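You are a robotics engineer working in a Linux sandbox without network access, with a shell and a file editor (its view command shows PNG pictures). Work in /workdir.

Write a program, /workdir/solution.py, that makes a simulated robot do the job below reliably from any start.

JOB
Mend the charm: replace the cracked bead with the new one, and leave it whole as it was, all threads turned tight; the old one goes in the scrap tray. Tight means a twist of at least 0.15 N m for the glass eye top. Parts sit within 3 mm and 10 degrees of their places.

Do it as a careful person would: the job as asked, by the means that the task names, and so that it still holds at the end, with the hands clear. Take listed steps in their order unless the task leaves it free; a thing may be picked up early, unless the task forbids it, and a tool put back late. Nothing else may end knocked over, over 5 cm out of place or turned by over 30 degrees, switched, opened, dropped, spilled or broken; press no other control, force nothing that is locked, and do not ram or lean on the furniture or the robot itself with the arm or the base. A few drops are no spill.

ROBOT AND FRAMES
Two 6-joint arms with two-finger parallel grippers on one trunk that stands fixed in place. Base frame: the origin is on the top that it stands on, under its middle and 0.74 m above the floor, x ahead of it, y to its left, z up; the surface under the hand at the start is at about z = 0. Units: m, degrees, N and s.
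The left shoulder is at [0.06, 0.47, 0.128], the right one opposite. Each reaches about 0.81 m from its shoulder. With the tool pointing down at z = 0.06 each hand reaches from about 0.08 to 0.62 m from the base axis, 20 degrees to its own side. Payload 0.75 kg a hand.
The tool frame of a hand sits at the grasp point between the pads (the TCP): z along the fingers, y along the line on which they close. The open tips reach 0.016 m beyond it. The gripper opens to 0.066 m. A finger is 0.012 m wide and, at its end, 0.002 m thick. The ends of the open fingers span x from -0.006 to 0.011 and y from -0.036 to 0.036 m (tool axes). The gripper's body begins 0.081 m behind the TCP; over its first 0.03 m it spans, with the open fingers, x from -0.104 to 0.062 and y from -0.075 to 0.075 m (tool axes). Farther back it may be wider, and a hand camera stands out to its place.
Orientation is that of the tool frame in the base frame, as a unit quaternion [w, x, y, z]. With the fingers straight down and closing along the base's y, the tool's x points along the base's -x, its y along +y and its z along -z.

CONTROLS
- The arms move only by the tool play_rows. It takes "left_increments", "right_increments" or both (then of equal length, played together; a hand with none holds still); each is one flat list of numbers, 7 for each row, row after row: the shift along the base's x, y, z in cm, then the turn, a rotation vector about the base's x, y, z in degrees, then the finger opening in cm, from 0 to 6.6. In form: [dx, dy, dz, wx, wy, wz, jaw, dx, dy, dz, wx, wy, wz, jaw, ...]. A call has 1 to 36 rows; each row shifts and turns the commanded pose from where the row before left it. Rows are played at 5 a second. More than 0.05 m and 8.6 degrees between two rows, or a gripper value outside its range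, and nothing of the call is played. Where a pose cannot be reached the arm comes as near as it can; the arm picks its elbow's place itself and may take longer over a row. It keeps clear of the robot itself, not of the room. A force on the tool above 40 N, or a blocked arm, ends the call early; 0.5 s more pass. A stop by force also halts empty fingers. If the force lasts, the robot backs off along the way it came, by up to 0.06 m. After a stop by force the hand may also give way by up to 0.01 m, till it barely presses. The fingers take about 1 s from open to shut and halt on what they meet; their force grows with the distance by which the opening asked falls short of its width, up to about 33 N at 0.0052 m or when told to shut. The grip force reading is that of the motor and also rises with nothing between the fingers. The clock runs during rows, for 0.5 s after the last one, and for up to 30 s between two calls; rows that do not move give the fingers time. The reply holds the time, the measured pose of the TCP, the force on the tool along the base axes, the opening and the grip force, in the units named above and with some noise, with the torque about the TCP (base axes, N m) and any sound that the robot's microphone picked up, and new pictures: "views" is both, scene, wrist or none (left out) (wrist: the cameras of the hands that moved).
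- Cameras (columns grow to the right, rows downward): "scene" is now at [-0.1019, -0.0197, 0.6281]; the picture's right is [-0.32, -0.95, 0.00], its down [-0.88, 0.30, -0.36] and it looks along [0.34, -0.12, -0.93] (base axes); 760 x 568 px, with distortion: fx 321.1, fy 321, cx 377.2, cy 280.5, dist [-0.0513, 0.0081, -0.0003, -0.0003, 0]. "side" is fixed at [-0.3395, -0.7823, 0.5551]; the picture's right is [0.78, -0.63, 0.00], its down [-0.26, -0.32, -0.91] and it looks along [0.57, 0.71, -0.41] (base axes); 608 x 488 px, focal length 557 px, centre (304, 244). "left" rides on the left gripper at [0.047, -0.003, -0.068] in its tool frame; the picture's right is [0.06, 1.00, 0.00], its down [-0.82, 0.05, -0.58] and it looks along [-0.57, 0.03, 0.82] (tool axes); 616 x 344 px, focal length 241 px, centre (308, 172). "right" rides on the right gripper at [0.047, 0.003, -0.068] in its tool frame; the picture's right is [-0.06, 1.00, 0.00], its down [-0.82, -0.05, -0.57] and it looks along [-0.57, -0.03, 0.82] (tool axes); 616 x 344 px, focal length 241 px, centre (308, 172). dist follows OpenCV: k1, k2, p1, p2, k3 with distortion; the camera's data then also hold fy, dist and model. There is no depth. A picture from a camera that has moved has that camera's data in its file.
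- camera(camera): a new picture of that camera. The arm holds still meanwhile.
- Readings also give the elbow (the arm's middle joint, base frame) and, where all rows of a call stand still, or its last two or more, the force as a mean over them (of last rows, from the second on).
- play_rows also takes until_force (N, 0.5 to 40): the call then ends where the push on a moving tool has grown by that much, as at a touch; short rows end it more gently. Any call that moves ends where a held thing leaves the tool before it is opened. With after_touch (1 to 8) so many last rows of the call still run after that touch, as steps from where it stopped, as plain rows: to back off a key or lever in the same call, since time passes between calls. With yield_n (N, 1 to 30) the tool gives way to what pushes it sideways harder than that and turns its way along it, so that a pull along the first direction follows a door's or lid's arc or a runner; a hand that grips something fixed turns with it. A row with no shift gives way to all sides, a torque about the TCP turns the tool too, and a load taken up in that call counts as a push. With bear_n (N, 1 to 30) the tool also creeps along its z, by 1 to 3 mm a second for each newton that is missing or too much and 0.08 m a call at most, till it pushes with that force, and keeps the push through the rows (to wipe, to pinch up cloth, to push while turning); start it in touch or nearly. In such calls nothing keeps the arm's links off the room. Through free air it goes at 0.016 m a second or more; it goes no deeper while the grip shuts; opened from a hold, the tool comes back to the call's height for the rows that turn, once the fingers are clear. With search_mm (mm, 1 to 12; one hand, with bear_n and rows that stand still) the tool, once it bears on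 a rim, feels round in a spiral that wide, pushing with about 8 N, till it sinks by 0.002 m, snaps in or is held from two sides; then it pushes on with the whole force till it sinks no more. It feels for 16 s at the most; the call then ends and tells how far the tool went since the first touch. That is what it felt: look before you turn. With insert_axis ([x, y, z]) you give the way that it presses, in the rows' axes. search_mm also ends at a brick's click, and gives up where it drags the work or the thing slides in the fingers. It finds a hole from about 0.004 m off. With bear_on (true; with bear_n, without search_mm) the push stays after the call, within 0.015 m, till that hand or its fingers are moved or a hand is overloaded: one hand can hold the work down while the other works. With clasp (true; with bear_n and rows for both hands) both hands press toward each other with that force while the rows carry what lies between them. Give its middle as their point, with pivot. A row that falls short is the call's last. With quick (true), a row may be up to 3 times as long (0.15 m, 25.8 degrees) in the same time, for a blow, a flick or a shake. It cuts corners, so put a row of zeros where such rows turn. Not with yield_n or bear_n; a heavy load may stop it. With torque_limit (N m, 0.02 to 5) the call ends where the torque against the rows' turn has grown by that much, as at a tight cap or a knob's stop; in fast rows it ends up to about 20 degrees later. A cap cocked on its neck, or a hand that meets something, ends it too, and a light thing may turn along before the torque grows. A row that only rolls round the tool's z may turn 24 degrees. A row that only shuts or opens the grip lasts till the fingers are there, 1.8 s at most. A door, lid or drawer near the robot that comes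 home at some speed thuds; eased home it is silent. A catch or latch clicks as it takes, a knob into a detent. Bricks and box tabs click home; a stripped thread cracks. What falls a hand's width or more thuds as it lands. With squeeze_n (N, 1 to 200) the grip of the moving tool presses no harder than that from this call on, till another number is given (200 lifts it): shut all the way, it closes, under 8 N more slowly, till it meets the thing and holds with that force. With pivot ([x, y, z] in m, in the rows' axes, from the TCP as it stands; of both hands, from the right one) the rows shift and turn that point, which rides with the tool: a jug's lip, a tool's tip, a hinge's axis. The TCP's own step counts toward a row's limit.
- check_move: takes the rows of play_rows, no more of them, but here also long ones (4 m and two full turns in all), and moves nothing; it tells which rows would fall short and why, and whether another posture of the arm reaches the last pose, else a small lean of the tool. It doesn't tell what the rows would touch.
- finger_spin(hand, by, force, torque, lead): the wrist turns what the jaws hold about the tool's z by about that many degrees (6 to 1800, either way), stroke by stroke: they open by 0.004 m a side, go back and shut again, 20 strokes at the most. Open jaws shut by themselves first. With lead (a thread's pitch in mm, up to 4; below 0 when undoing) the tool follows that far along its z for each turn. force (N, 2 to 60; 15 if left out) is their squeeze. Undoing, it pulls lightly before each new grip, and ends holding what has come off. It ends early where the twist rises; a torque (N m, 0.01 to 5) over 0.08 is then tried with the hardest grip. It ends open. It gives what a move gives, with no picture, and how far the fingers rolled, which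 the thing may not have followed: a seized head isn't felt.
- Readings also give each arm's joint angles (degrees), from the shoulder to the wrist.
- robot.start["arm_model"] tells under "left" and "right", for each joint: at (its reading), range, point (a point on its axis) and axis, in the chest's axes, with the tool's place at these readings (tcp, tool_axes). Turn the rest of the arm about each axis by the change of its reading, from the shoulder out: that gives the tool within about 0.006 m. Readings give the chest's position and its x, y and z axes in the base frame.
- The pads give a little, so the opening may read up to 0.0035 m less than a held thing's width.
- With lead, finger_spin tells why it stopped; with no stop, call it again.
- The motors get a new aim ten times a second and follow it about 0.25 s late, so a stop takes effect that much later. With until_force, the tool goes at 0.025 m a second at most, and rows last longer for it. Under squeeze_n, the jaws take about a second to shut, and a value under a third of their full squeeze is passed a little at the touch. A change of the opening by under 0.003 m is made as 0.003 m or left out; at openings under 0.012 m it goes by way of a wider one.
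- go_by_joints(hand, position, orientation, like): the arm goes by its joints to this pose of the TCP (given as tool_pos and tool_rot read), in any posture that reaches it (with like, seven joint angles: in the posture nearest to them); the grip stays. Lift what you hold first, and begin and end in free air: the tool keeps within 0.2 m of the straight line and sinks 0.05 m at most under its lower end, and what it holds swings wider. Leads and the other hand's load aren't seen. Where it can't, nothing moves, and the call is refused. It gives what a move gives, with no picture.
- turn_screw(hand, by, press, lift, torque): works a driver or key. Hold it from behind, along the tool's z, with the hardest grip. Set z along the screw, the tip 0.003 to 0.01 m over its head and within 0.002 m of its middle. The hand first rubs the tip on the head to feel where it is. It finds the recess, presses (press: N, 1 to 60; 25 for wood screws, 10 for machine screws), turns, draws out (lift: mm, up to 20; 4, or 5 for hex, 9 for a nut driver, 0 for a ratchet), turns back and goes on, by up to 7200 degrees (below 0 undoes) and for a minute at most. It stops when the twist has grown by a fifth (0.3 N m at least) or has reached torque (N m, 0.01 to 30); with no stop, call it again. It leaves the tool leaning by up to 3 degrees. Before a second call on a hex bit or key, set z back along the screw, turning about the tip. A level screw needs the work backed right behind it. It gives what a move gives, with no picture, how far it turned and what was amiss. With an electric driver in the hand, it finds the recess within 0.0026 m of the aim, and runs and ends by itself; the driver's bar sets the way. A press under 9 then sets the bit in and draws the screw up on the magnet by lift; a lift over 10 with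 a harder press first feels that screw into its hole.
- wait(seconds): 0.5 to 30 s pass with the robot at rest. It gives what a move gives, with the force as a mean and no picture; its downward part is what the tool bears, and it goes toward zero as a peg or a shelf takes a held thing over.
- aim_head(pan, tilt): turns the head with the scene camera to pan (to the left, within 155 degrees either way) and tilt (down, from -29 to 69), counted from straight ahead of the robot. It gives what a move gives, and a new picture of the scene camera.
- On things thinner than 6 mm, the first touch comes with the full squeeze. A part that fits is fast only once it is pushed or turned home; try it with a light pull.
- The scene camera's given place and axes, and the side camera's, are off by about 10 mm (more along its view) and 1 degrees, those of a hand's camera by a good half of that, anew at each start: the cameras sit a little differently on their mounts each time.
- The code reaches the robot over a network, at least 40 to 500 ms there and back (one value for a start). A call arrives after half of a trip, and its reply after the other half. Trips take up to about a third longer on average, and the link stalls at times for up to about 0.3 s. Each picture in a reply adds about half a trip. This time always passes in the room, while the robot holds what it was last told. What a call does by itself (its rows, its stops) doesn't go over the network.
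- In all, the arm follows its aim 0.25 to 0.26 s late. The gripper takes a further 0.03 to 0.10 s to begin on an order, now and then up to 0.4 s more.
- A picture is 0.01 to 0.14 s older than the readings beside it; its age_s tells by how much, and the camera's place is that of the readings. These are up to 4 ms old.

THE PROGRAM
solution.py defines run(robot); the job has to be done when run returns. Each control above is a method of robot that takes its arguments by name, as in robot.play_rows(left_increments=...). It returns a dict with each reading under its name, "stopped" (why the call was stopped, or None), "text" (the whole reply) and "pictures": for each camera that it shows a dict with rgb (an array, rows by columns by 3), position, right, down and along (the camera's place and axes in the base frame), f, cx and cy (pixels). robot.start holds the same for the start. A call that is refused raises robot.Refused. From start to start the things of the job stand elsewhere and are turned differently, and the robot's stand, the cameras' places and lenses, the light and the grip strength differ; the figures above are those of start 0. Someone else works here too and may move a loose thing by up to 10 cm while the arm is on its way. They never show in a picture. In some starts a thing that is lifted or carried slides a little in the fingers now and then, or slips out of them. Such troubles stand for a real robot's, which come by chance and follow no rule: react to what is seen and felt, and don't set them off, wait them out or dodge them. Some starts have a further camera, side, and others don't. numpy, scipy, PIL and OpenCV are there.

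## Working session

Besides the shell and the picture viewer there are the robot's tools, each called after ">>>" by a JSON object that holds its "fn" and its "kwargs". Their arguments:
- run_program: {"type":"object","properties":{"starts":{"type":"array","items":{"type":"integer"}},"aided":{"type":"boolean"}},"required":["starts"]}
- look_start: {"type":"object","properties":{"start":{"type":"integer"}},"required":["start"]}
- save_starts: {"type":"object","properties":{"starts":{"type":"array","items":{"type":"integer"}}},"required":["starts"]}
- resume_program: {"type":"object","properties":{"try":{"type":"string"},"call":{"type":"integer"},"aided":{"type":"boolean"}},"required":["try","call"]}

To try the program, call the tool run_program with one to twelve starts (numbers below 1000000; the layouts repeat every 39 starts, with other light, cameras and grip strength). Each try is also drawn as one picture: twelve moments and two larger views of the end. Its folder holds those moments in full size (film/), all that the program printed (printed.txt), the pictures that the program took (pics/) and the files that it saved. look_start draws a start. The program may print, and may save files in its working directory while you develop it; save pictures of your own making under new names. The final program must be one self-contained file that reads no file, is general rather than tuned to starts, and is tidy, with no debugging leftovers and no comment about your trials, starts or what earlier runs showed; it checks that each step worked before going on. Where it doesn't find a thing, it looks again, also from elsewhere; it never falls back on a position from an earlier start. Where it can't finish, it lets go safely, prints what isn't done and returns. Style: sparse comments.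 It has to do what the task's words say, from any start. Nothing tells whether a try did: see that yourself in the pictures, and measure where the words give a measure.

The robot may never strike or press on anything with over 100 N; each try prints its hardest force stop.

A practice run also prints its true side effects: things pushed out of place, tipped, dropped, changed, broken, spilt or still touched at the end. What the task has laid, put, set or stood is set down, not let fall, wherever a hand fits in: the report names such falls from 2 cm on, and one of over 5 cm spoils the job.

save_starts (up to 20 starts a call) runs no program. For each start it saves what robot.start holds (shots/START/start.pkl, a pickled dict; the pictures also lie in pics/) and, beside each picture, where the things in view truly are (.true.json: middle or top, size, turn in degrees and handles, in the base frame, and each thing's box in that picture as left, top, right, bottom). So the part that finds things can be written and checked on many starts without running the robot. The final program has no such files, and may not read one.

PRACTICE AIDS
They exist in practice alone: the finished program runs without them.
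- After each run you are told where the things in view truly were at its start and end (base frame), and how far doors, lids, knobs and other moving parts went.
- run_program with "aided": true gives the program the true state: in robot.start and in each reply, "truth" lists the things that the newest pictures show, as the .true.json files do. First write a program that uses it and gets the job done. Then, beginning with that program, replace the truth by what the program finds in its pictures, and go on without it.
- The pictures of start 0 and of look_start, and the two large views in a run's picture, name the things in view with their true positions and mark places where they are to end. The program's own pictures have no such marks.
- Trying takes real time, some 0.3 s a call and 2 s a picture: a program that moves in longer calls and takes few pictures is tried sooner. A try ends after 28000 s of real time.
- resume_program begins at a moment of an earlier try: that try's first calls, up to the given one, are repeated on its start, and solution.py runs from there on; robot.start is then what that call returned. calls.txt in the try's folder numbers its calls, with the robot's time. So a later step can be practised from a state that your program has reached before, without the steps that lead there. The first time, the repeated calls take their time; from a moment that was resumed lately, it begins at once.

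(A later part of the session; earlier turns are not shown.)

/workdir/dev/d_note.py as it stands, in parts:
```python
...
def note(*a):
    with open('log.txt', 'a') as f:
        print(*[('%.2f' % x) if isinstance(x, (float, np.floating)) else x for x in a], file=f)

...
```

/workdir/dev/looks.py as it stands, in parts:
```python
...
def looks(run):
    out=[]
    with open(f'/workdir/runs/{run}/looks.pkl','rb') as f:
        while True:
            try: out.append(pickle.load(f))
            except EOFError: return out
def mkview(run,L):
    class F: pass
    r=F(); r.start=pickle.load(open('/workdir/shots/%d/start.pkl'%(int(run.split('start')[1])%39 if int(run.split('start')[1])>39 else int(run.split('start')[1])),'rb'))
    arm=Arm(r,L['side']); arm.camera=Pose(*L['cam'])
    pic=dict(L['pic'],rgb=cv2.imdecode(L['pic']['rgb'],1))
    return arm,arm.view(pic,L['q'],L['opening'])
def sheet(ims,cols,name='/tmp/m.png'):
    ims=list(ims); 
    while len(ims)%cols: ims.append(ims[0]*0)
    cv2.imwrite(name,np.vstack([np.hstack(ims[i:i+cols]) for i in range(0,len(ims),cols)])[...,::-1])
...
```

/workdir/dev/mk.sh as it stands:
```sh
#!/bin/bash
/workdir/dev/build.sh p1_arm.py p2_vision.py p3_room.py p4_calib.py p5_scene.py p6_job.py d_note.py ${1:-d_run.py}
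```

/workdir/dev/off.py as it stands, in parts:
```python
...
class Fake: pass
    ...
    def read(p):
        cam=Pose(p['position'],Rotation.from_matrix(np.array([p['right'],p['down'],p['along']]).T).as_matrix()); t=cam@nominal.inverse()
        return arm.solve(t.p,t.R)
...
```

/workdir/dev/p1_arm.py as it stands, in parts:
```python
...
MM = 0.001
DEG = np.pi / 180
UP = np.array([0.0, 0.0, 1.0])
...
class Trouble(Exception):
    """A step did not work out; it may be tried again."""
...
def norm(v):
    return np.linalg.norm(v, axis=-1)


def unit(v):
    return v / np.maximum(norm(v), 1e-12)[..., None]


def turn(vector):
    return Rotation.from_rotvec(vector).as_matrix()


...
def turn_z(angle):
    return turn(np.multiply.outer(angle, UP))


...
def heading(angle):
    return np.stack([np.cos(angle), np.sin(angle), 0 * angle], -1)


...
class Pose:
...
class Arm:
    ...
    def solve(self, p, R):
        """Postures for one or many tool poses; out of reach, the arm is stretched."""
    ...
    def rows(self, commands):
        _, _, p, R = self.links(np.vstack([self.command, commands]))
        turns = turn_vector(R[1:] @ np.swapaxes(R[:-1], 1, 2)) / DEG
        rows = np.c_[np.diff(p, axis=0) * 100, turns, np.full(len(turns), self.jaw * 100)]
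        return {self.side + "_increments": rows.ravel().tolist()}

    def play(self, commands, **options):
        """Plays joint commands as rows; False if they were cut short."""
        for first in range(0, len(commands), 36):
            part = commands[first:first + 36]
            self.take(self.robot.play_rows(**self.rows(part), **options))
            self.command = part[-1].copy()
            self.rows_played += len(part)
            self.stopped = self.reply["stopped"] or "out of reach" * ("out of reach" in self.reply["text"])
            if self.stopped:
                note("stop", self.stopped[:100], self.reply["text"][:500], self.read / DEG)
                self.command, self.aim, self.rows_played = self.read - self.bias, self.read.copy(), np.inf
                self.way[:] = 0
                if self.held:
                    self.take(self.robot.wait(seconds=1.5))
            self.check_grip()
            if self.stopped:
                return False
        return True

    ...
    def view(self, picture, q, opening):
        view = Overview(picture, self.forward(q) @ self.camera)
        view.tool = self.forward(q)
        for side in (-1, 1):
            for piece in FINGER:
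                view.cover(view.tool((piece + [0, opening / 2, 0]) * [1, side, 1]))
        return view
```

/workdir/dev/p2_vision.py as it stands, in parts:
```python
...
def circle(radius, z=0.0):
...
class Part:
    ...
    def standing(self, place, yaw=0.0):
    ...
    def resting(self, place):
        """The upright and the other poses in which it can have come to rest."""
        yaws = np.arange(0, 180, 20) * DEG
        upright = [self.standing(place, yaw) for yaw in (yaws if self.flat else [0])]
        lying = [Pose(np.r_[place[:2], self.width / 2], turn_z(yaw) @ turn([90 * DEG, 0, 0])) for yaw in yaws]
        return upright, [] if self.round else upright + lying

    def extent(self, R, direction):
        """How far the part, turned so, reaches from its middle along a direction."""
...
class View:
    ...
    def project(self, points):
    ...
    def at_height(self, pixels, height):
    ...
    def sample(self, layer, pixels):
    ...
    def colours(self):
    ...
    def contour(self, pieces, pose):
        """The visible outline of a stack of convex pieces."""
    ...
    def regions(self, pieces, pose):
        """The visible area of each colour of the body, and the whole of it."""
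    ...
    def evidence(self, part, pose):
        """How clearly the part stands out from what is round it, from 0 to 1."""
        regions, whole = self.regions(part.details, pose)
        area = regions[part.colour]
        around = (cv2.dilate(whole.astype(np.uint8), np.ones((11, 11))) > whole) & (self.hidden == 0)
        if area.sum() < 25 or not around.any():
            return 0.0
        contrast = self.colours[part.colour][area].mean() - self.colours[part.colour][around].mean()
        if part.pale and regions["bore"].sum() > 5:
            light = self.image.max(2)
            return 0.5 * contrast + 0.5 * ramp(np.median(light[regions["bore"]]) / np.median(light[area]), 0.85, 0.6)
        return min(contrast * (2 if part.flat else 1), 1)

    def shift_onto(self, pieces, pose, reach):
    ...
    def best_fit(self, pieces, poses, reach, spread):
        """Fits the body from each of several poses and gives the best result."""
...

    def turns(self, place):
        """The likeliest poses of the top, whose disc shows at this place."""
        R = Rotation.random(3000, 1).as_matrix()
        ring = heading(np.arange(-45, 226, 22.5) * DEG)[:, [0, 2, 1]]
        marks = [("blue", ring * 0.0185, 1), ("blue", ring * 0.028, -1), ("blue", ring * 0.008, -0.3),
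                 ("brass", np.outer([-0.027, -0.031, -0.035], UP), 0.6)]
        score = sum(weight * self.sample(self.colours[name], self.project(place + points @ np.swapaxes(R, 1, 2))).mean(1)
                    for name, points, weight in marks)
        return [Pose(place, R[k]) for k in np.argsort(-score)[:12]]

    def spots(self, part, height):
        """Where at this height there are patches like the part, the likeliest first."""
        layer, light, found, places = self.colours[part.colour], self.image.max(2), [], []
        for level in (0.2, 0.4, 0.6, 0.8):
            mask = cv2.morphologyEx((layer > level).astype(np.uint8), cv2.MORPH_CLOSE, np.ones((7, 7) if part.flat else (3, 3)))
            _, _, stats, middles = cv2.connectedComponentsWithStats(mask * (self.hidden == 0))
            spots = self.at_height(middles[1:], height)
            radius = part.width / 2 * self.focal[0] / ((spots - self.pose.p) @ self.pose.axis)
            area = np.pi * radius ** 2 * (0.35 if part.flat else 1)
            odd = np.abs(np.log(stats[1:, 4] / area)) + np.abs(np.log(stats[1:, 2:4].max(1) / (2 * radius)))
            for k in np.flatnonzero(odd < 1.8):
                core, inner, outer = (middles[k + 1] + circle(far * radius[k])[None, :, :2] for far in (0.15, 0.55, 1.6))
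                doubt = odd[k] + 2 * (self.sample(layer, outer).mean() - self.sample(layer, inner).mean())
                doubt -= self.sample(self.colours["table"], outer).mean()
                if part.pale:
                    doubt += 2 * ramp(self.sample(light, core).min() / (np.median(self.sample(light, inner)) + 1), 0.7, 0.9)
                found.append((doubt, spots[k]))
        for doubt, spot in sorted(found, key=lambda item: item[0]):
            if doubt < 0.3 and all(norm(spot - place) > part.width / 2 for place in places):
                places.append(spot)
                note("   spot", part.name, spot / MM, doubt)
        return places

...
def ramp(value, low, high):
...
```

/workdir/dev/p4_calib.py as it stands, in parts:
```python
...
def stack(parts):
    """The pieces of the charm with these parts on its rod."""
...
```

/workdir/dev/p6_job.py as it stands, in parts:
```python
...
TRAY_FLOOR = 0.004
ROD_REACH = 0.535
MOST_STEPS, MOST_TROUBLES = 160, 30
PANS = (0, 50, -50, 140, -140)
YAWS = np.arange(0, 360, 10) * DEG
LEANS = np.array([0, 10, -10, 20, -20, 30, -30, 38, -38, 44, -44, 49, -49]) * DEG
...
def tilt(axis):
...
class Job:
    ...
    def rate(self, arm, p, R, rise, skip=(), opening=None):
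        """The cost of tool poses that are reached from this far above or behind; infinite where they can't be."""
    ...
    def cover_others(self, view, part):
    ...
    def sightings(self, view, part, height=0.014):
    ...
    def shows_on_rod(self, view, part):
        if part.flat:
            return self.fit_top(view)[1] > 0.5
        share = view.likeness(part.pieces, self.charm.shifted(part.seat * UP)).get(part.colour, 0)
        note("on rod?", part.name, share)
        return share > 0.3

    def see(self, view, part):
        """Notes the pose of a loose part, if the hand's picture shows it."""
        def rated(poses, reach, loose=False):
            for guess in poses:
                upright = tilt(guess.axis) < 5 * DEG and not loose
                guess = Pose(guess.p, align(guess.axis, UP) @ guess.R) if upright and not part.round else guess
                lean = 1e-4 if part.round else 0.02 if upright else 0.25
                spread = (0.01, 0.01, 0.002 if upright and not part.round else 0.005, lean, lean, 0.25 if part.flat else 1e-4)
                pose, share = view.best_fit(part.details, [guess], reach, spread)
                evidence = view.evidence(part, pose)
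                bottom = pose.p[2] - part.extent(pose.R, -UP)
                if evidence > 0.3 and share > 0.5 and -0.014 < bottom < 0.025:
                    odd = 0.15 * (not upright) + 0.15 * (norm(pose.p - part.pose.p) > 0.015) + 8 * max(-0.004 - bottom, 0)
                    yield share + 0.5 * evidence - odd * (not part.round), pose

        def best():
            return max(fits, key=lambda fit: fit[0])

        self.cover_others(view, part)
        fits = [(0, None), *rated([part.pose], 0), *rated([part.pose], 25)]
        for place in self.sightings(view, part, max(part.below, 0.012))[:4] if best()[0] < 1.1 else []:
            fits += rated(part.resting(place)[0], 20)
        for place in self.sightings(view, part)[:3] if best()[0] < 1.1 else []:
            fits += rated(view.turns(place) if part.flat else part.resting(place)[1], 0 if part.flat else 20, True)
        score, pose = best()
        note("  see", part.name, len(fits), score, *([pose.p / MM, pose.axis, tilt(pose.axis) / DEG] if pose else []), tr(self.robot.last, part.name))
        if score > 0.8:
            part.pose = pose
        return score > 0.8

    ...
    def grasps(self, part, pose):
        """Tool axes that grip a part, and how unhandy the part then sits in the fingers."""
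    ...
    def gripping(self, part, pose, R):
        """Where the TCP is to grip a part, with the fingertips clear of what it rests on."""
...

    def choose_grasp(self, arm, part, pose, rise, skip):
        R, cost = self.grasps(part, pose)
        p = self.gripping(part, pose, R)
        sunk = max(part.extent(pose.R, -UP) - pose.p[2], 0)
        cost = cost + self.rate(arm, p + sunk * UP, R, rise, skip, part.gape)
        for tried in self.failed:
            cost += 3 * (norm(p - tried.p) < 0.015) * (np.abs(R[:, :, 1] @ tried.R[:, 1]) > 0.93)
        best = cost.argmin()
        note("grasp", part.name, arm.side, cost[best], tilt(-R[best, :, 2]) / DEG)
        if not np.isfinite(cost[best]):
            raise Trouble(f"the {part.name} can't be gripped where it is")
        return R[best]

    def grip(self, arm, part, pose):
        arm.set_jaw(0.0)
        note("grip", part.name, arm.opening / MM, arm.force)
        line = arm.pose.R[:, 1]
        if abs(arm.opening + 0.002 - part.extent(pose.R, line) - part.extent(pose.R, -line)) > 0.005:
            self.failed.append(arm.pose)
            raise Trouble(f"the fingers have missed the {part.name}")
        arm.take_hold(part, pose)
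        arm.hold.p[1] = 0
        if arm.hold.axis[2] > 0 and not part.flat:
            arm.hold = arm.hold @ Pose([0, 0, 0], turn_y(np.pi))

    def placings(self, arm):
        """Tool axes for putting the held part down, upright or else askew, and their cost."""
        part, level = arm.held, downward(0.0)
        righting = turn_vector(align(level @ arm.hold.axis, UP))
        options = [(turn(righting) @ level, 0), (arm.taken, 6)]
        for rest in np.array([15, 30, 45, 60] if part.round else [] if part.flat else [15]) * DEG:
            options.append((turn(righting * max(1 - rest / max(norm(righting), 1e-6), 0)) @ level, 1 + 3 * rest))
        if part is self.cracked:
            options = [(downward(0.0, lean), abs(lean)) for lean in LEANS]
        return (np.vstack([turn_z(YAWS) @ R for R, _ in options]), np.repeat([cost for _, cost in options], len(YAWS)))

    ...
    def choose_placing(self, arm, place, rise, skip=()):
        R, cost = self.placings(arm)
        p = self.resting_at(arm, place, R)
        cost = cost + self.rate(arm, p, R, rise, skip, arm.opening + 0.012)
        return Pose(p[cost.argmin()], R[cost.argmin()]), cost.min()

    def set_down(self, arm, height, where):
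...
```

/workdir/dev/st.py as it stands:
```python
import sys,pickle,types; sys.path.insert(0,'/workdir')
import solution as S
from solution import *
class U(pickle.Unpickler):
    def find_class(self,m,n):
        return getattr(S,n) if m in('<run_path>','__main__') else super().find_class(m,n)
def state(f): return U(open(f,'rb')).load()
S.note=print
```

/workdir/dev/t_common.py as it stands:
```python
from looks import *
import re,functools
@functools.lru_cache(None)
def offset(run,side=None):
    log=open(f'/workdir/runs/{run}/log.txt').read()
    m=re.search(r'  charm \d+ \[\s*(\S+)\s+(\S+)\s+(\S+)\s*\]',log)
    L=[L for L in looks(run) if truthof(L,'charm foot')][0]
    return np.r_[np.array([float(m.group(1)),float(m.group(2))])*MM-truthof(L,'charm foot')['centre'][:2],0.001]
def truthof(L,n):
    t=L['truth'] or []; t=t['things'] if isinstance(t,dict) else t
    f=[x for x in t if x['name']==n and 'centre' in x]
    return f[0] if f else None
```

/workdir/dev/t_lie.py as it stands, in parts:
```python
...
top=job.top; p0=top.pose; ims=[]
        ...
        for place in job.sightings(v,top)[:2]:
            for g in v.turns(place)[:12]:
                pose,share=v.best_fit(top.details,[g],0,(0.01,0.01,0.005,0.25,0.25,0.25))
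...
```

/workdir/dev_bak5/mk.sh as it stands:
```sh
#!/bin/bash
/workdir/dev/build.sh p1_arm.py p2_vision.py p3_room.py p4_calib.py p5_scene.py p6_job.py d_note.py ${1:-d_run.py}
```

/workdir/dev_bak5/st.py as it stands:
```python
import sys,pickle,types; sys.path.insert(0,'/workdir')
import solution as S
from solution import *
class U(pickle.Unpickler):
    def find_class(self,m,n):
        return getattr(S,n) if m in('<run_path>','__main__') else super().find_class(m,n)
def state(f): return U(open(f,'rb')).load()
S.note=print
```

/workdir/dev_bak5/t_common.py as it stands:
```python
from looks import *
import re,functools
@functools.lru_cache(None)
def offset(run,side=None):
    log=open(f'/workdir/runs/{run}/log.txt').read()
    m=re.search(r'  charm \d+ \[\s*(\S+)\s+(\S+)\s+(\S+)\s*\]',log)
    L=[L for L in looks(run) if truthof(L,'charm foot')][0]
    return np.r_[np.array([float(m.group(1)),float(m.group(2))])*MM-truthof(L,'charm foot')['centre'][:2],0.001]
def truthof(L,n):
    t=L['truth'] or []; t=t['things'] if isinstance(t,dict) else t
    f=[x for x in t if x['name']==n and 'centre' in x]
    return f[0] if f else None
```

```bash
cd /workdir/dev; python3 - <<'E'
s=open('p2_vision.py').read()
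old=s[s.index('    def turns(self, place):'):s.index('    def spots(self, part, height):')]
new='''    def turns(self, top, place):
        """The likeliest poses of the fallen top, whose disc shows at this place."""
        R = Rotation.random(6000, 1).as_matrix()
        heights = top.extent(R, -UP)
        places = self.at_height(self.project(place), heights[:, None])
        ring = heading(np.arange(-45, 226, 22.5) * DEG)[:, [0, 2, 1]]
        marks = [("blue", ring * 0.0185, 1), ("blue", ring * 0.028, -1), ("blue", ring * 0.008, -0.3),
                 ("brass", np.outer([-0.027, -0.031, -0.035], UP), 0.6)]
        score = -10 * heights
        for name, points, weight in marks:
            pixels = self.project(places[:, None] + points @ np.swapaxes(R, 1, 2))
            score += weight * self.sample(self.colours[name], pixels).mean(1)
        return [Pose(places[k], R[k]) for k in np.argsort(-score)[:12]]

'''
open('p2_vision.py','w').write(s.replace(old,new))
s=open('p6_job.py').read()
s=s.replace("view.turns(place) if","view.turns(part, place) if")
open('p6_job.py','w').write(s)
s=open('t_lie.py').read().replace('v.turns(place)','v.turns(top,place)')
open('t_lie.py','w').write(s)
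E
./mk.sh; python3 t_lie.py 027_start39 397 407 | head -70; python3 looks.py 3 027_start39:397-425
```

```text
400
         spot glass eye top [241.55 141.89  14.  ] -0.9940490440145369
    [ 0.27  0.61 -0.74] [ 0.11 -0.79 -0.61] -> [241.77 139.78  13.19] [ 0.17  0.66 -0.74] 0.45 ev 1.00
    [ 0.49  0.43 -0.76] [-0.09 -0.84 -0.53] -> [241.48 140.76  14.6 ] [ 0.46  0.48 -0.74] 0.40 ev 1.00
    [ 0.52  0.55 -0.65] [-0.37 -0.54 -0.76] -> [240.84 140.03  13.72] [ 0.61  0.38 -0.7 ] 0.46 ev 1.00
    [ 0.29  0.42 -0.86] [0.26 0.83 0.49] -> [241.88 144.91  23.33] [ 0.39  0.36 -0.85] 0.40 ev 0.62
    [ 0.44  0.38 -0.81] [0.11 0.88 0.47] -> [241.01 146.68  25.33] [ 0.36  0.33 -0.87] 0.39 ev 0.76
    [ 0.28  0.56 -0.78] [0.16 0.77 0.62] -> [241.5  140.49  13.86] [ 0.33  0.54 -0.77] 0.41 ev 1.00
    [ 0.48  0.7  -0.53] [-0.23 -0.48 -0.85] -> [242.51 137.95   8.16] [ 0.44  0.68 -0.58] 0.40 ev 1.00
    [ 0.39  0.6  -0.7 ] [0.23 0.67 0.71] -> [241.4  140.39  13.29] [ 0.34  0.54 -0.77] 0.42 ev 1.00
    [ 0.32  0.47 -0.83] [-0.03 -0.87 -0.5 ] -> [241.34 141.31  15.65] [ 0.34  0.53 -0.78] 0.37 ev 1.00
    [ 0.27  0.84 -0.46] [ 0.06 -0.49 -0.87] -> [244.93 138.5    9.31] [ 0.34  0.83 -0.44] 0.33 ev 0.54
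    [ 0.45  0.8  -0.39] [-0.28  0.54  0.8 ] -> [243.94 141.42  11.93] [ 0.36  0.92 -0.16] 0.35 ev 0.56
    [ 0.44  0.87 -0.21] [-0.33  0.37  0.87] -> [244.68 141.15  11.98] [ 0.37  0.93 -0.03] 0.34 ev 0.54
402
         spot glass eye top [240.45 144.15  14.  ] -0.6851893552126324
    [ 0.19  0.85 -0.49] [-0.42 -0.39 -0.82] -> [243.25 143.01  16.96] [ 0.17  0.66 -0.74] 0.46 ev 0.31
    [ 0.42  0.74 -0.53] [0.39 0.39 0.84] -> [240.01 143.64  16.46] [ 0.49  0.6  -0.64] 0.47 ev 0.95
    [ 0.27  0.85 -0.45] [-0.58 -0.23 -0.78] -> [241.74 142.89  18.42] [ 0.32  0.65 -0.69] 0.45 ev 0.49
    [ 0.43  0.62 -0.65] [0.37 0.54 0.76] -> [240.04 143.86  18.42] [ 0.5   0.59 -0.64] 0.44 ev 0.94
    [ 0.31  0.91 -0.28] [0.34 0.17 0.92] -> [240.59 143.37  15.06] [ 0.29  0.77 -0.57] 0.40 ev 0.88
    [ 0.24  0.9  -0.36] [0.49 0.21 0.85] -> [240.96 143.85  16.43] [ 0.09  0.82 -0.56] 0.35 ev 0.56
    [ 0.43  0.77 -0.48] [0.19 0.44 0.88] -> [240.15 143.53  15.41] [ 0.49  0.61 -0.63] 0.44 ev 0.96
    [ 0.3   0.75 -0.59] [-0.54 -0.37 -0.75] -> [240.77 143.33  17.92] [ 0.29  0.67 -0.68] 0.41 ev 0.63
    [ 0.39  0.77 -0.5 ] [0.58 0.22 0.79] -> [241.11 143.17  18.12] [ 0.3   0.67 -0.68] 0.38 ev 0.55
    [ 0.4   0.8  -0.45] [-0.37 -0.31 -0.87] -> [239.89 143.56  16.66] [ 0.26  0.68 -0.69] 0.46 ev 0.97
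    [ 0.29  0.91 -0.29] [0.34 0.19 0.92] -> [241.85 142.99  12.23] [ 0.33  0.83 -0.45] 0.40 ev 0.70
    [ 0.43  0.87 -0.22] [-0.36 -0.06 -0.93] -> [242.67 142.83  11.51] [ 0.56  0.77 -0.3 ] 0.38 ev 0.56
404
         spot glass eye top [252.14 148.1   14.  ] -0.8914865468011746
    [ 0.66  0.51 -0.54] [-0.07  0.77  0.64] -> [247.48 146.51  20.  ] [ 0.73  0.39 -0.56] 0.39 ev 0.65
    [ 0.96  0.19 -0.23] [-0.06  0.87  0.48] -> [245.26 146.85  21.82] [ 0.99  0.09 -0.13] 0.31 ev 0.50
    [ 0.93  0.34 -0.14] [ 0.2  -0.79 -0.58] -> [249.56 147.32  15.34] [ 0.93  0.29 -0.21] 0.32 ev 0.50
    [ 0.79  0.12 -0.6 ] [0.12 0.93 0.34] -> [245.38 148.92  20.47] [ 0.81  0.17 -0.57] 0.41 ev 1.00
    [ 0.78  0.13 -0.61] [-0.14 -0.91 -0.38] -> [244.97 148.99  20.74] [ 0.8   0.17 -0.57] 0.46 ev 1.00
    [1.   0.03 0.09] [ 0.07 -0.84 -0.53] -> [242.77 147.12  23.6 ] [ 0.99 -0.04  0.16] 0.24 ev 0.46
    [ 0.27  0.61 -0.74] [ 0.11 -0.79 -0.61] -> [249.76 146.92  16.51] [ 0.28  0.49 -0.83] 0.32 ev 0.58
    [ 0.72  0.36 -0.59] [-0.04  0.88  0.48] -> [252.03 147.98  13.31] [ 0.75  0.32 -0.57] 0.37 ev 0.52
    [ 0.72  0.41 -0.57] [-0.17  0.89  0.42] -> [247.95 146.93  18.3 ] [ 0.71  0.41 -0.57] 0.39 ev 0.61
    [ 0.88  0.39 -0.27] [ 0.14 -0.75 -0.65] -> [245.51 146.57  21.78] [ 0.89  0.28 -0.36] 0.35 ev 0.67
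    [0.99 0.02 0.16] [ 0.1  -0.86 -0.51] -> [244.85 147.67  20.13] [0.99 0.02 0.15] 0.22 ev 0.45
    [ 0.82  0.17 -0.55] [-0.09 -0.91 -0.41] -> [243.69 148.83  22.59] [ 0.81  0.16 -0.56] 0.39 ev 1.00
407
         spot glass eye top [242.09 141.21  14.  ] -1.1732291447969867
    [ 0.62  0.27 -0.73] [-0.04  0.95  0.32] -> [240.52 147.44  25.12] [ 0.68  0.11 -0.72] 0.43 ev 0.73
    [ 0.58  0.27 -0.77] [-0.18 -0.88 -0.44] -> [240.51 147.68  25.73] [ 0.69  0.12 -0.71] 0.41 ev 0.73
    [ 0.62  0.26 -0.74] [-0.03  0.95  0.31] -> [240.53 147.43  25.04] [ 0.68  0.11 -0.72] 0.42 ev 0.72
    [ 0.44  0.38 -0.81] [0.11 0.88 0.47] -> [240.68 147.07  24.52] [ 0.45  0.16 -0.88] 0.42 ev 0.78
    [ 0.57  0.39 -0.72] [ 0.25 -0.92 -0.3 ] -> [241.17 145.66  18.79] [ 0.54  0.29 -0.79] 0.40 ev 0.65
    [ 0.5   0.19 -0.84] [0.29 0.88 0.38] -> [240.79 146.88  24.15] [ 0.45  0.16 -0.88] 0.44 ev 0.78
    [ 0.58  0.24 -0.78] [-0.28 -0.84 -0.46] -> [240.61 147.18  24.84] [ 0.55  0.13 -0.82] 0.44 ev 0.80
    [ 0.57  0.48 -0.67] [0.33 0.61 0.72] -> [244.05 142.41  15.73] [ 0.59  0.42 -0.69] 0.39 ev 0.48
    [ 0.53  0.84 -0.11] [ 0.04 -0.16 -0.99] -> [246.6  137.75   9.15] [0.47 0.88 0.1 ] 0.38 ev 0.56
    [ 0.57  0.11 -0.81] [-0.02 -0.99 -0.15] -> [240.34 147.84  25.96] [ 0.67  0.07 -0.73] 0.43 ev 0.73
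    [ 0.44  0.87 -0.21] [-0.33  0.37  0.87] -> [244.53 141.58  13.89] [0.35 0.94 0.01] 0.39 ev 0.60
    [ 0.34  0.15 -0.93] [-0.15 -0.97 -0.21] -> [240.16 148.35  27.24] [ 0.4   0.13 -0.91] 0.43 ev 0.79
12
```

View /tmp/m.png

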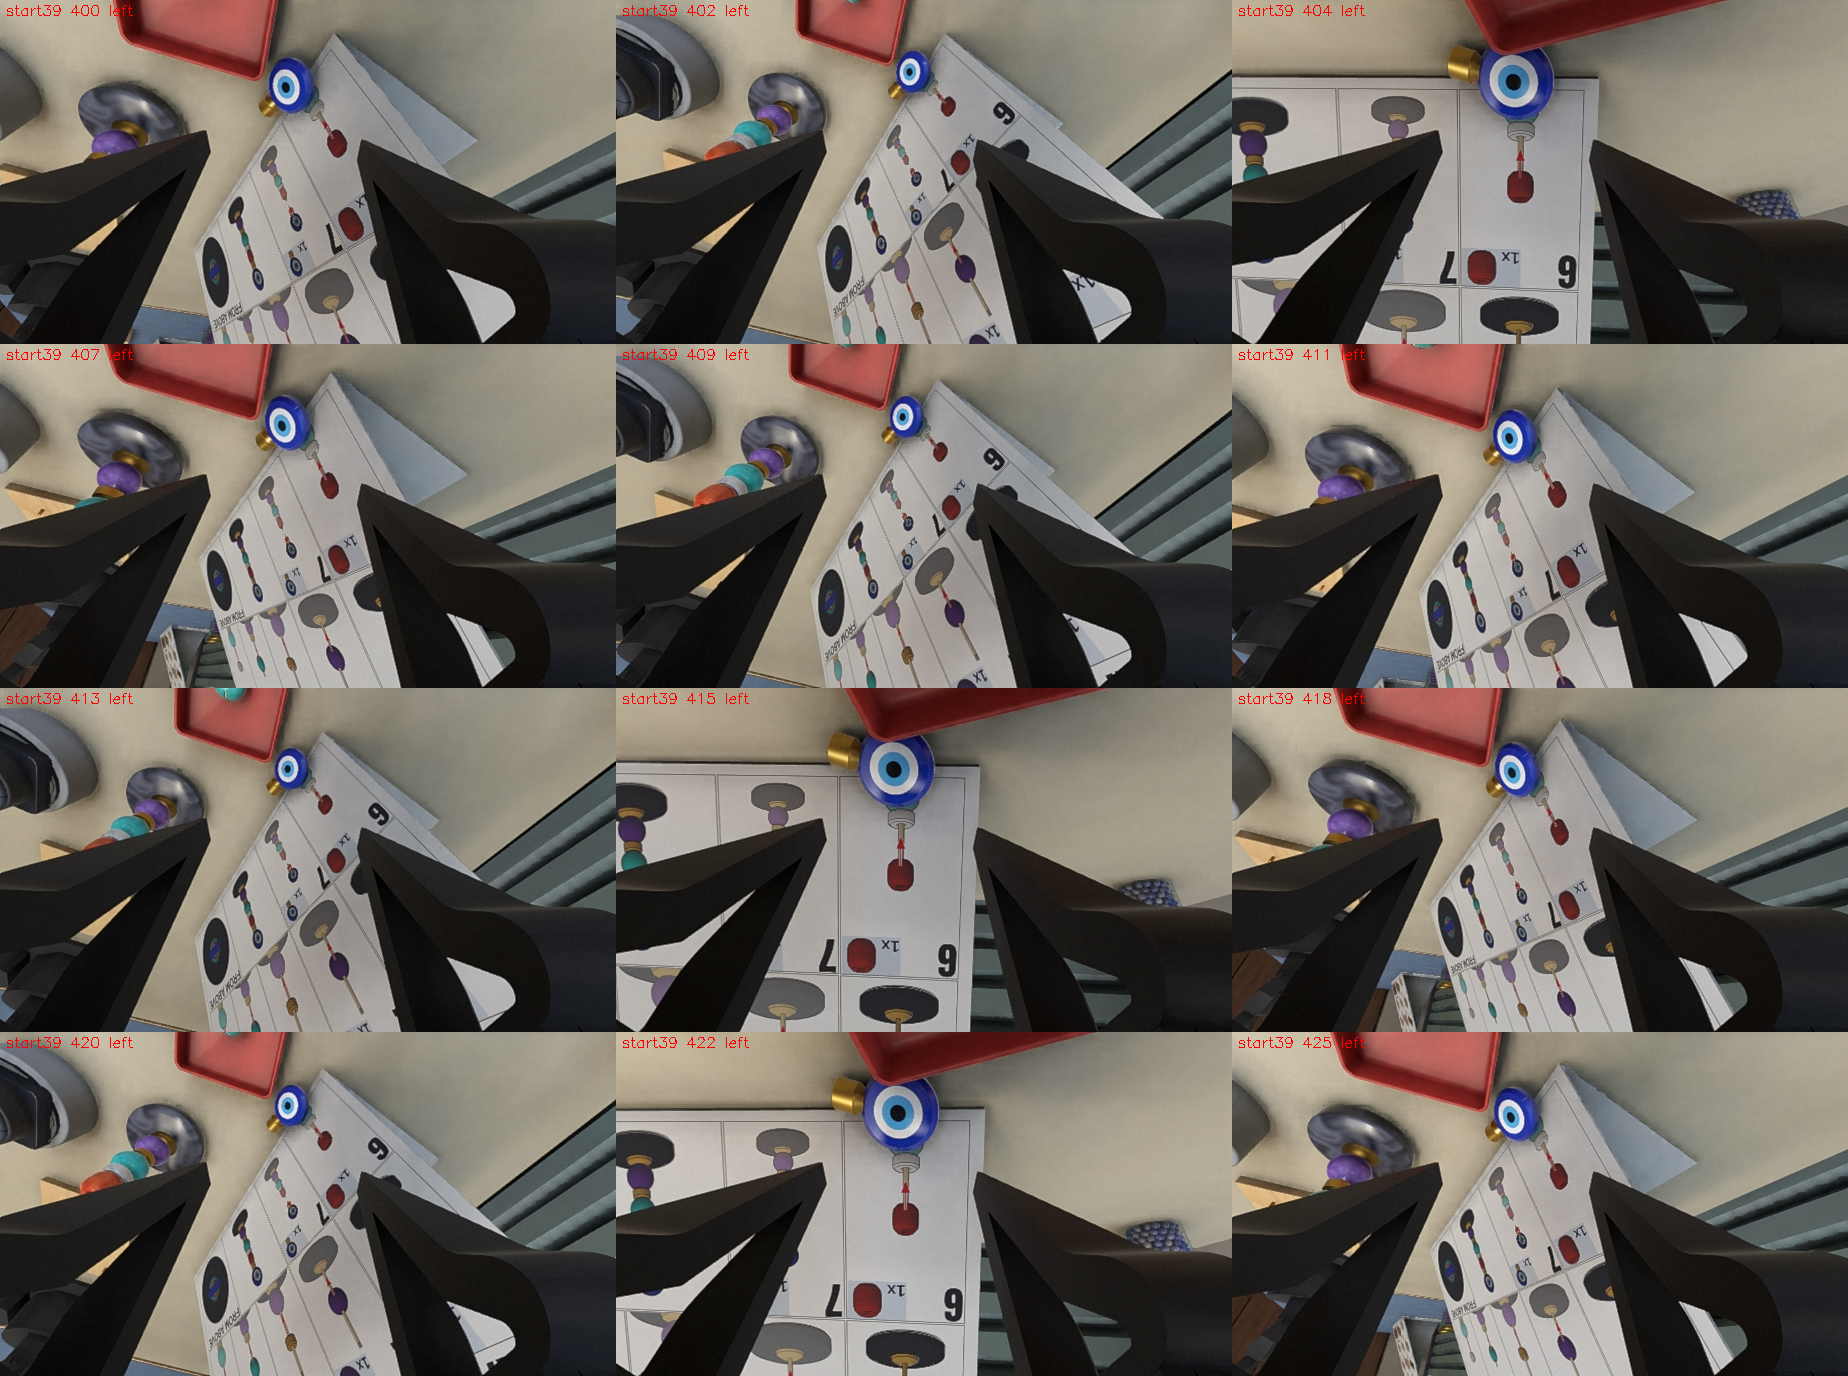

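```bash
cd /workdir/dev; cat > t_lie2.py <<'E'
from t_common import *
from st import state
import types,time
np.set_printoptions(precision=2,suppress=True,linewidth=200)
run='027_start39'; job=state(f'/workdir/runs/{run}/state_397.pkl'); job.robot=types.SimpleNamespace(last={})
S.note=lambda *a:None
top=job.top; ims=[]
for L in looks(run):
    if 397<L['n']<=404:
        arm,v=mkview(run,L); print(L['n'],truthof(L,'glass eye top'))
        job.cover_others(v,top)
        place=job.sightings(v,top)[0]
        res=[]
        for nx in (-0.2,-0.4,-0.6,-0.8):
          for h in (0.012,0.018,0.024):
            z=unit(np.array([0.32,0.92,0.2])); y=np.array([nx,0,np.sqrt(1-nx*nx)]); y=unit(y-z*(y@z))
            g=Pose(v.at_height(v.project(place),h),np.stack([np.cross(y,z),y,z],1))
            pose,share=v.best_fit(top.details,[g],10,(0.01,0.01,0.005,0.25,0.25,0.25))
            res.append((share,pose)); 
        share,pose=max(res,key=lambda r:r[0])
        print('   ',pose.p/MM,pose.axis,pose.R[:,1],'%.2f ev %.2f'%(share,v.evidence(top,pose)), np.array([r[0] for r in res]))
        k=4; c=v.project(pose.p).astype(int)
        im=v.image.copy(); im[v.hidden>0]*=0.5
        im=cv2.resize(im.astype(np.uint8),None,fx=k,fy=k,interpolation=cv2.INTER_CUBIC)
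        for a in v.project(v.contour(top.details,pose)[0]): cv2.circle(im,tuple(np.round((a+0.5)*k).astype(int)),2,(0,255,0),-1)
        im=np.pad(im,((300,300),(300,300),(0,0))); ims.append(im[c[1]*k:c[1]*k+600,c[0]*k:c[0]*k+600])
sheet(ims,3)
E
python3 t_lie2.py
```

```text
400 {'name': 'glass eye top', 'centre': [0.24, 0.139, 0.015], 'size': [0.044, 0.018, 0.059], 'yaw': 161.0, 'tilt': 78, 'foot_top_z': [-0.011, 0.041]}
    [238.54 140.79  19.2 ] [0.18 0.96 0.24] [-0.62 -0.08  0.78] 0.91 ev 1.00 [0.9  0.9  0.91 0.9  0.9  0.91 0.9  0.9  0.91 0.9  0.91 0.91]
402 {'name': 'glass eye top', 'centre': [0.24, 0.139, 0.015], 'size': [0.044, 0.018, 0.059], 'yaw': 161.0, 'tilt': 78, 'foot_top_z': [-0.011, 0.041]}
    [237.42 142.24  14.78] [0.18 0.96 0.22] [-0.61 -0.07  0.79] 0.96 ev 1.00 [0.61 0.95 0.93 0.96 0.94 0.93 0.96 0.95 0.93 0.95 0.94 0.93]
404 {'name': 'glass eye top', 'centre': [0.24, 0.139, 0.015], 'size': [0.044, 0.018, 0.059], 'yaw': 161.0, 'tilt': 78, 'foot_top_z': [-0.011, 0.041]}
    [252.9  140.81  14.01] [0.45 0.88 0.12] [-0.37  0.06  0.93] 0.33 ev 0.56 [0.25 0.33 0.3  0.28 0.3  0.32 0.32 0.25 0.29 0.28 0.28 0.29]
```

View /tmp/m.png

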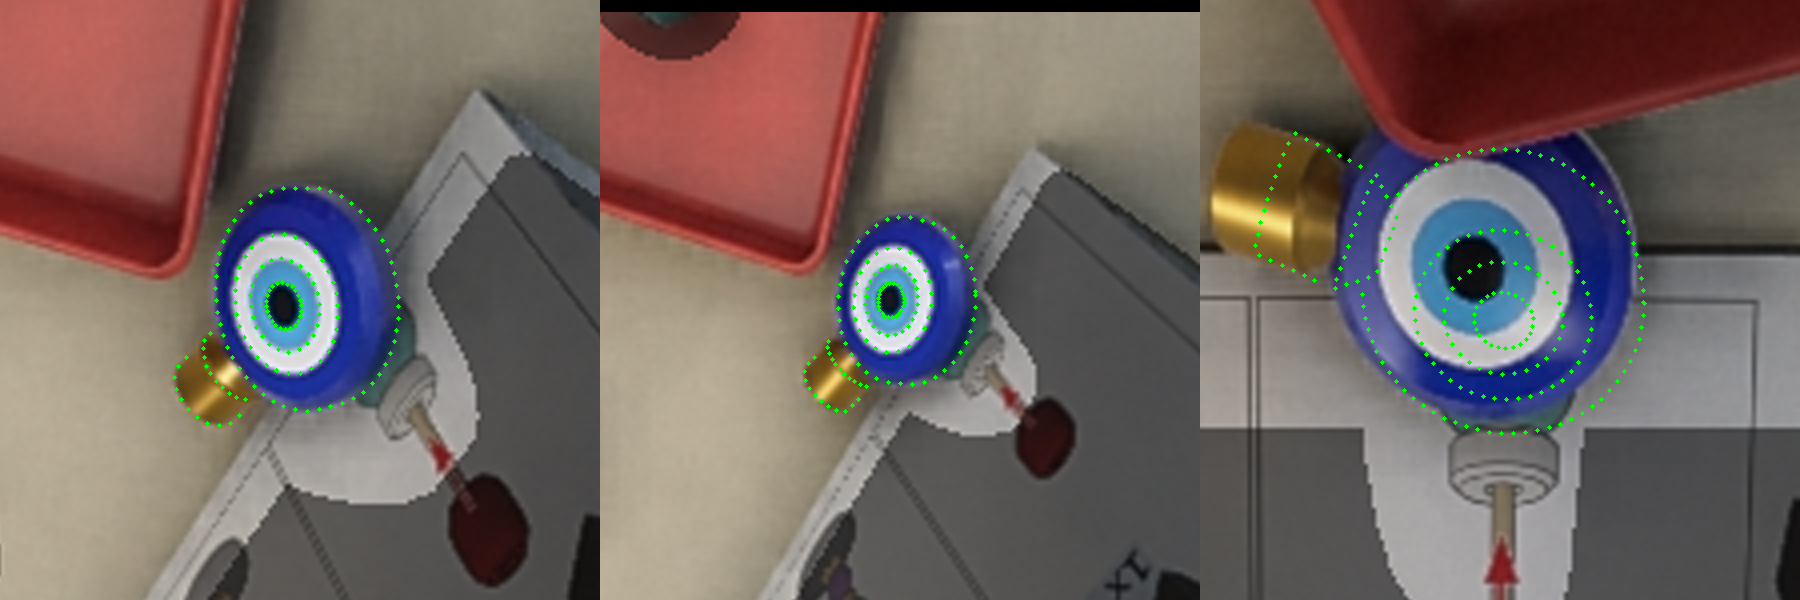

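```bash
cd /workdir/dev; python3 - <<'E'
s=open('p2_vision.py').read()
old=s[s.index('    def turns(self, top, place):'):s.index('    def spots(self, part, height):')]
s=s.replace(old,'')
s=s.replace('''        yaws = np.arange(0, 180, 20) * DEG
        upright = [self.standing(place, yaw) for yaw in (yaws if self.flat else [0])]
        lying = [Pose(np.r_[place[:2], self.width / 2], turn_z(yaw) @ turn([90 * DEG, 0, 0])) for yaw in yaws]
''','''        yaws = np.arange(0, 360, 20) * DEG
        upright = [self.standing(place, yaw) for yaw in yaws[:9 if self.flat else 1]]
        lying = [Pose(np.r_[place[:2], 0.012], turn_z(yaw) @ turn([90 * DEG, 0, 0])) for yaw in yaws[:18 if self.flat else 9]]
''')
open('p2_vision.py','w').write(s)
s=open('p6_job.py').read()
s=s.replace("rated(view.turns(part, place) if part.flat else part.resting(place)[1], 0 if part.flat else 20, True)","rated(part.resting(place)[1], 20, True)")
open('p6_job.py','w').write(s)
E
./mk.sh; cat > t_lie.py <<'E'
from t_common import *
from st import state
import types,time
np.set_printoptions(precision=2,suppress=True,linewidth=200)
for run,st in (('027_start39',397),('028_start47',392)):
  job=state(f'/workdir/runs/{run}/state_{st}.pkl'); job.robot=types.SimpleNamespace(last={})
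  S.note=lambda *a:print('     ',*a) if 'see' in a[0] else None
  top=job.top; p0=top.pose
  for L in looks(run):
    if st<L['n'] and not L['held']:
        arm,v=mkview(run,L); t=truthof(L,'glass eye top'); 
        top.pose=top.standing(np.array(t['centre'])+0.005); t0=time.time()
        job.see(v,top); print(L['n'],t['centre'],t['yaw'],t['tilt'],'%.1fs'%(time.time()-t0))
E
python3 t_lie.py
```

```text
        see glass eye top 18 1.1044585987261146 [238.74 140.14  17.61] [0.18 0.96 0.22] 77.10601916259736 None
400 [0.24, 0.139, 0.015] 161.0 78 0.7s
        see glass eye top 25 1.1562043795620438 [237.44 142.22  14.58] [0.18 0.96 0.22] 77.54040755316787 None
402 [0.24, 0.139, 0.015] 161.0 78 0.7s
        see glass eye top 2 0.723897078951321 [245.04 148.17  26.92] [-0.17  0.    0.99] 9.533285560779627 None
404 [0.24, 0.139, 0.015] 161.0 78 0.7s
        see glass eye top 7 1.064516129032258 [239.14 140.    18.31] [0.07 0.99 0.14] 81.80960920975348 None
407 [0.24, 0.139, 0.015] 161.0 78 0.7s
        see glass eye top 22 1.1703703703703703 [237.15 141.81  14.24] [0.18 0.96 0.21] 77.60719827391017 None
409 [0.24, 0.139, 0.015] 161.0 78 0.6s
        see glass eye top 13 1.134640522875817 [239.05 140.1   17.67] [0.18 0.96 0.22] 77.39021569812076 None
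411 [0.24, 0.139, 0.015] 161.0 78 0.7s
        see glass eye top 23 1.1548872180451129 [237.24 141.28  13.44] [0.18 0.96 0.22] 77.35511316332035 None
413 [0.24, 0.139, 0.015] 161.0 78 0.6s
        see glass eye top 1 0 None
415 [0.24, 0.139, 0.015] 161.0 78 0.7s
        see glass eye top 4 1.0311688311688312 [239.33 139.74  18.23] [0.08 0.99 0.14] 81.69332432036455 None
418 [0.24, 0.139, 0.015] 161.0 78 0.7s
        see glass eye top 23 1.1776119402985075 [236.88 141.55  13.84] [0.18 0.96 0.21] 77.60935876979111 None
420 [0.24, 0.139, 0.015] 161.0 78 0.7s
        see glass eye top 1 0 None
422 [0.24, 0.139, 0.015] 161.0 78 0.8s
        see glass eye top 8 1.031081081081081 [239.53 139.65  18.05] [-0.28 -0.92 -0.28] 105.98307576190118 None
425 [0.24, 0.139, 0.015] 161.0 78 0.8s
        see glass eye top 22 1.1632352941176471 [237.51 141.44  13.63] [0.18 0.96 0.21] 77.79032417750828 None
427 [0.24, 0.139, 0.015] 161.0 78 0.7s
        see glass eye top 1 0 None
429 [0.24, 0.139, 0.015] 161.0 78 0.7s
        see glass eye top 2 1.0451612903225806 [239.16 139.64  18.3 ] [0.07 0.99 0.14] 81.73082916473673 None
432 [0.24, 0.139, 0.015] 161.0 78 0.7s
        see glass eye top 21 1.1555555555555557 [237.55 141.77  14.4 ] [0.18 0.96 0.22] 77.51270242702618 None
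434 [0.24, 0.139, 0.015] 161.0 78 0.6s
        see glass eye top 4 1.0451612903225806 [238.89 140.08  18.58] [0.07 0.99 0.13] 82.276864896328 None
436 [0.24, 0.139, 0.015] 161.0 78 0.7s
        see glass eye top 23 1.1705882352941177 [237.45 141.75  13.54] [0.18 0.96 0.21] 77.82013462067269 None
438 [0.24, 0.139, 0.015] 161.0 78 0.6s
        see glass eye top 19 1.170414201183432 [ 239.23 -426.05   10.94] [-0.68 -0.73 -0.06] 93.40275810937625 None
394 [0.244, -0.429, 0.008] -44.0 94 0.6s
        see glass eye top 19 1.0809523809523809 [ 280.76 -465.32   11.48] [-0.98 -0.2  -0.03] 91.92387545501018 None
396 [0.284, -0.472, 0.008] -64.0 94 0.7s
        see glass eye top 19 1.1097744360902255 [ 279.42 -466.33   11.94] [-0.59  0.81  0.01] 89.34188642672568 None
399 [0.284, -0.472, 0.008] -64.0 94 0.7s
        see glass eye top 20 1.1724137931034482 [ 278.37 -467.83   10.02] [-0.89 -0.46 -0.06] 93.23795624821798 None
401 [0.284, -0.472, 0.008] -64.0 94 0.7s
        see glass eye top 19 1.0630705394190871 [ 280.93 -467.83   11.23] [-0.89 -0.45 -0.04] 92.358536201653 None
403 [0.284, -0.472, 0.008] -64.0 94 0.8s
        see glass eye top 17 1.0860759493670884 [ 282.44 -467.43    9.47] [-0.89 -0.45 -0.05] 92.71958990480115 None
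405 [0.284, -0.472, 0.008] -64.0 94 0.9s
        see glass eye top 16 1.0884297520661157 [ 164.7  -222.      9.29] [-0.2  -0.98 -0.04] 92.55342828961689 None
423 [0.173, -0.229, 0.008] -13.0 94 0.7s
        see glass eye top 19 1.1781420765027322 [ 164.61 -222.42    8.44] [-0.2  -0.98 -0.07] 94.14145569263646 None
426 [0.173, -0.229, 0.008] -13.0 94 0.7s
        see glass eye top 17 0.8491859410291516 [ 169.9  -223.22    9.74] [-0.19 -0.98 -0.06] 93.56769551535973 None
429 [0.173, -0.229, 0.008] -13.0 94 0.8s
```

```bash
cd /workdir/dev; python3 - <<'E'
s=open('p2_vision.py').read()
s=s.replace('''        return min(contrast * (2 if part.flat else 1), 1)
''','''        if part.flat:
            ferrule = self.colours["brass"][regions["brass"]]
            return min(2 * contrast, 1) * (0.6 + 0.4 * ramp(ferrule.mean(), 0.1, 0.5) if len(ferrule) > 25 else 0.8)
        return contrast
''')
open('p2_vision.py','w').write(s)

s=open('p1_arm.py').read()
s=s.replace('''    def play(self, commands, **options):''','''    def reaches(self, pose):
        """Whether the hand can come to a pose, from behind, without meeting the robot's own body."""
        before, end = self.solve(np.array([pose.p - 0.05 * pose.axis, pose.p]), pose.R) - self.offset
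        path = np.vstack([np.linspace(self.command, before, 13)[1:], end])
        short = self.robot.check_move(**self.rows(path))["text"].split("(")[0]
        return "12" not in short and "13" not in short

    def cheapest(self, p, R, cost):
        """The cheapest of these tool poses that can be taken, and its cost."""
        for k in np.argsort(cost)[:25]:
            if np.isfinite(cost[k]) and self.reaches(Pose(p[k], R[k])):
                return Pose(p[k], R[k]), cost[k]
        return None, np.inf

    def play(self, commands, **options):''')
s=s.replace('''note("stop", self.stopped[:100], self.reply["text"][:500], self.read / DEG)''','''note("stop", self.stopped[:100], self.read / DEG)''')
open('p1_arm.py','w').write(s)

s=open('p6_job.py').read()
old=s[s.index('    def choose_grasp(self'):s.index('    def grip(self, arm, part, pose):')]
new='''    def rate_grasps(self, arm, part, pose, rise, skip):
        R, cost = self.grasps(part, pose)
        p = self.gripping(part, pose, R) + max(part.extent(pose.R, -UP) - pose.p[2], 0) * UP
        cost = cost + self.rate(arm, p, R, rise, skip, part.gape)
        for tried in self.failed:
            cost += 3 * (norm(p - tried.p) < 0.015) * (np.abs(R[:, :, 1] @ tried.R[:, 1]) > 0.93)
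        return p, R, cost

    def choose_grasp(self, arm, part, pose, rise, skip):
        grasp, cost = arm.cheapest(*self.rate_grasps(arm, part, pose, rise, skip))
        note("grasp", part.name, arm.side, cost, grasp and tilt(-grasp.axis) / DEG)
        if not grasp:
            raise Trouble(f"the {part.name} can't be gripped where it is")
        return grasp.R

'''
s=s.replace(old,new)
s=s.replace('''        return Pose(p[cost.argmin()], R[cost.argmin()]), cost.min()
''','''        if cost.min() >= AS_IT_LAY:
            for k in np.flatnonzero(np.isfinite(cost)):
                cost[k] += self.rate_grasps(arm, arm.held, Pose(p[k], R[k]) @ arm.hold, 0.05, ())[2].min()
        return arm.cheapest(p, R, cost)
''')
s=s.replace("(arm.taken, 6)]","(arm.taken, AS_IT_LAY)]")
s=s.replace('''ROD_REACH = 0.535
''','''ROD_REACH = 0.535
# The cost of laying a part down again without righting it.
AS_IT_LAY = 6
''')
open('p6_job.py','w').write(s)
E
./mk.sh; python3 t_lie.py | grep -A1 "see" | cut -c1-150 | tail -36; python3 t_reg.py "glass eye top" | tail -8
```

```text
        see glass eye top 23 1.1776119402985075 [236.88 141.55  13.84] [0.18 0.96 0.21] 77.60935876979111 None
420 [0.24, 0.139, 0.015] 161.0 78 0.6s
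        see glass eye top 1 0 None
422 [0.24, 0.139, 0.015] 161.0 78 0.7s
        see glass eye top 8 1.0081184520440942 [239.47 139.83  18.09] [0.08 0.99 0.15] 81.51271449405768 None
425 [0.24, 0.139, 0.015] 161.0 78 0.6s
        see glass eye top 22 1.1632352941176471 [237.51 141.44  13.63] [0.18 0.96 0.21] 77.79032417750828 None
427 [0.24, 0.139, 0.015] 161.0 78 0.6s
        see glass eye top 1 0 None
429 [0.24, 0.139, 0.015] 161.0 78 0.7s
        see glass eye top 2 1.0238302482712653 [239.16 139.64  18.3 ] [0.07 0.99 0.14] 81.73082916473673 None
432 [0.24, 0.139, 0.015] 161.0 78 0.7s
        see glass eye top 21 1.1555555555555557 [237.55 141.77  14.4 ] [0.18 0.96 0.22] 77.51270242702618 None
434 [0.24, 0.139, 0.015] 161.0 78 0.6s
        see glass eye top 4 1.0127692653286842 [238.89 140.08  18.58] [0.07 0.99 0.13] 82.276864896328 None
436 [0.24, 0.139, 0.015] 161.0 78 0.6s
        see glass eye top 23 1.1705882352941177 [237.45 141.75  13.54] [0.18 0.96 0.21] 77.82013462067269 None
438 [0.24, 0.139, 0.015] 161.0 78 0.5s
        see glass eye top 19 1.170414201183432 [ 239.23 -426.05   10.94] [-0.68 -0.73 -0.06] 93.40275810937625 None
394 [0.244, -0.429, 0.008] -44.0 94 0.6s
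        see glass eye top 19 0.9809523809523808 [ 280.76 -465.32   11.48] [-0.98 -0.2  -0.03] 91.92387545501018 None
396 [0.284, -0.472, 0.008] -64.0 94 0.7s
        see glass eye top 19 1.1050632911392404 [ 279.3  -466.2    12.29] [-0.9  -0.44 -0.03] 91.84682225821608 None
399 [0.284, -0.472, 0.008] -64.0 94 0.6s
        see glass eye top 20 1.1724137931034482 [ 278.37 -467.83   10.02] [-0.89 -0.46 -0.06] 93.23795624821798 None
401 [0.284, -0.472, 0.008] -64.0 94 0.6s
        see glass eye top 19 1.0630705394190871 [ 280.93 -467.83   11.23] [-0.89 -0.45 -0.04] 92.358536201653 None
403 [0.284, -0.472, 0.008] -64.0 94 0.7s
        see glass eye top 17 1.0860759493670884 [ 282.44 -467.43    9.47] [-0.89 -0.45 -0.05] 92.71958990480115 None
405 [0.284, -0.472, 0.008] -64.0 94 0.9s
        see glass eye top 16 1.0884297520661157 [ 164.7  -222.      9.29] [-0.2  -0.98 -0.04] 92.55342828961689 None
423 [0.173, -0.229, 0.008] -13.0 94 0.8s
        see glass eye top 19 1.1781420765027322 [ 164.61 -222.42    8.44] [-0.2  -0.98 -0.07] 94.14145569263646 None
426 [0.173, -0.229, 0.008] -13.0 94 0.6s
        see glass eye top 17 0.8491859410291516 [ 169.9  -223.22    9.74] [-0.19 -0.98 -0.06] 93.56769551535973 None
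429 [0.173, -0.229, 0.008] -13.0 94 0.7s
022_start21 291 False 0 0
023_start72 291 False 1 0
023_start72 296 False 0 0
023_start74 328 False 0 0
glass eye top 80 seen 76
```

```bash
cd /workdir/dev; python3 - <<'E'
s=open('p1_arm.py').read()
s=s.replace('''        short = self.robot.check_move(**self.rows(path))["text"].split("(")[0]
        return''','''        try:
            short = self.robot.check_move(**self.rows(path))["text"].split("(")[0]
        except self.robot.Refused:
            return True
        return''')
open('p1_arm.py','w').write(s)
E
./mk.sh; echo '{"troubles": 6, "steps": 16, "state": "/workdir/runs/028_start47/state_397.pkl"}' > conf.json
```

```text
(no output)
```

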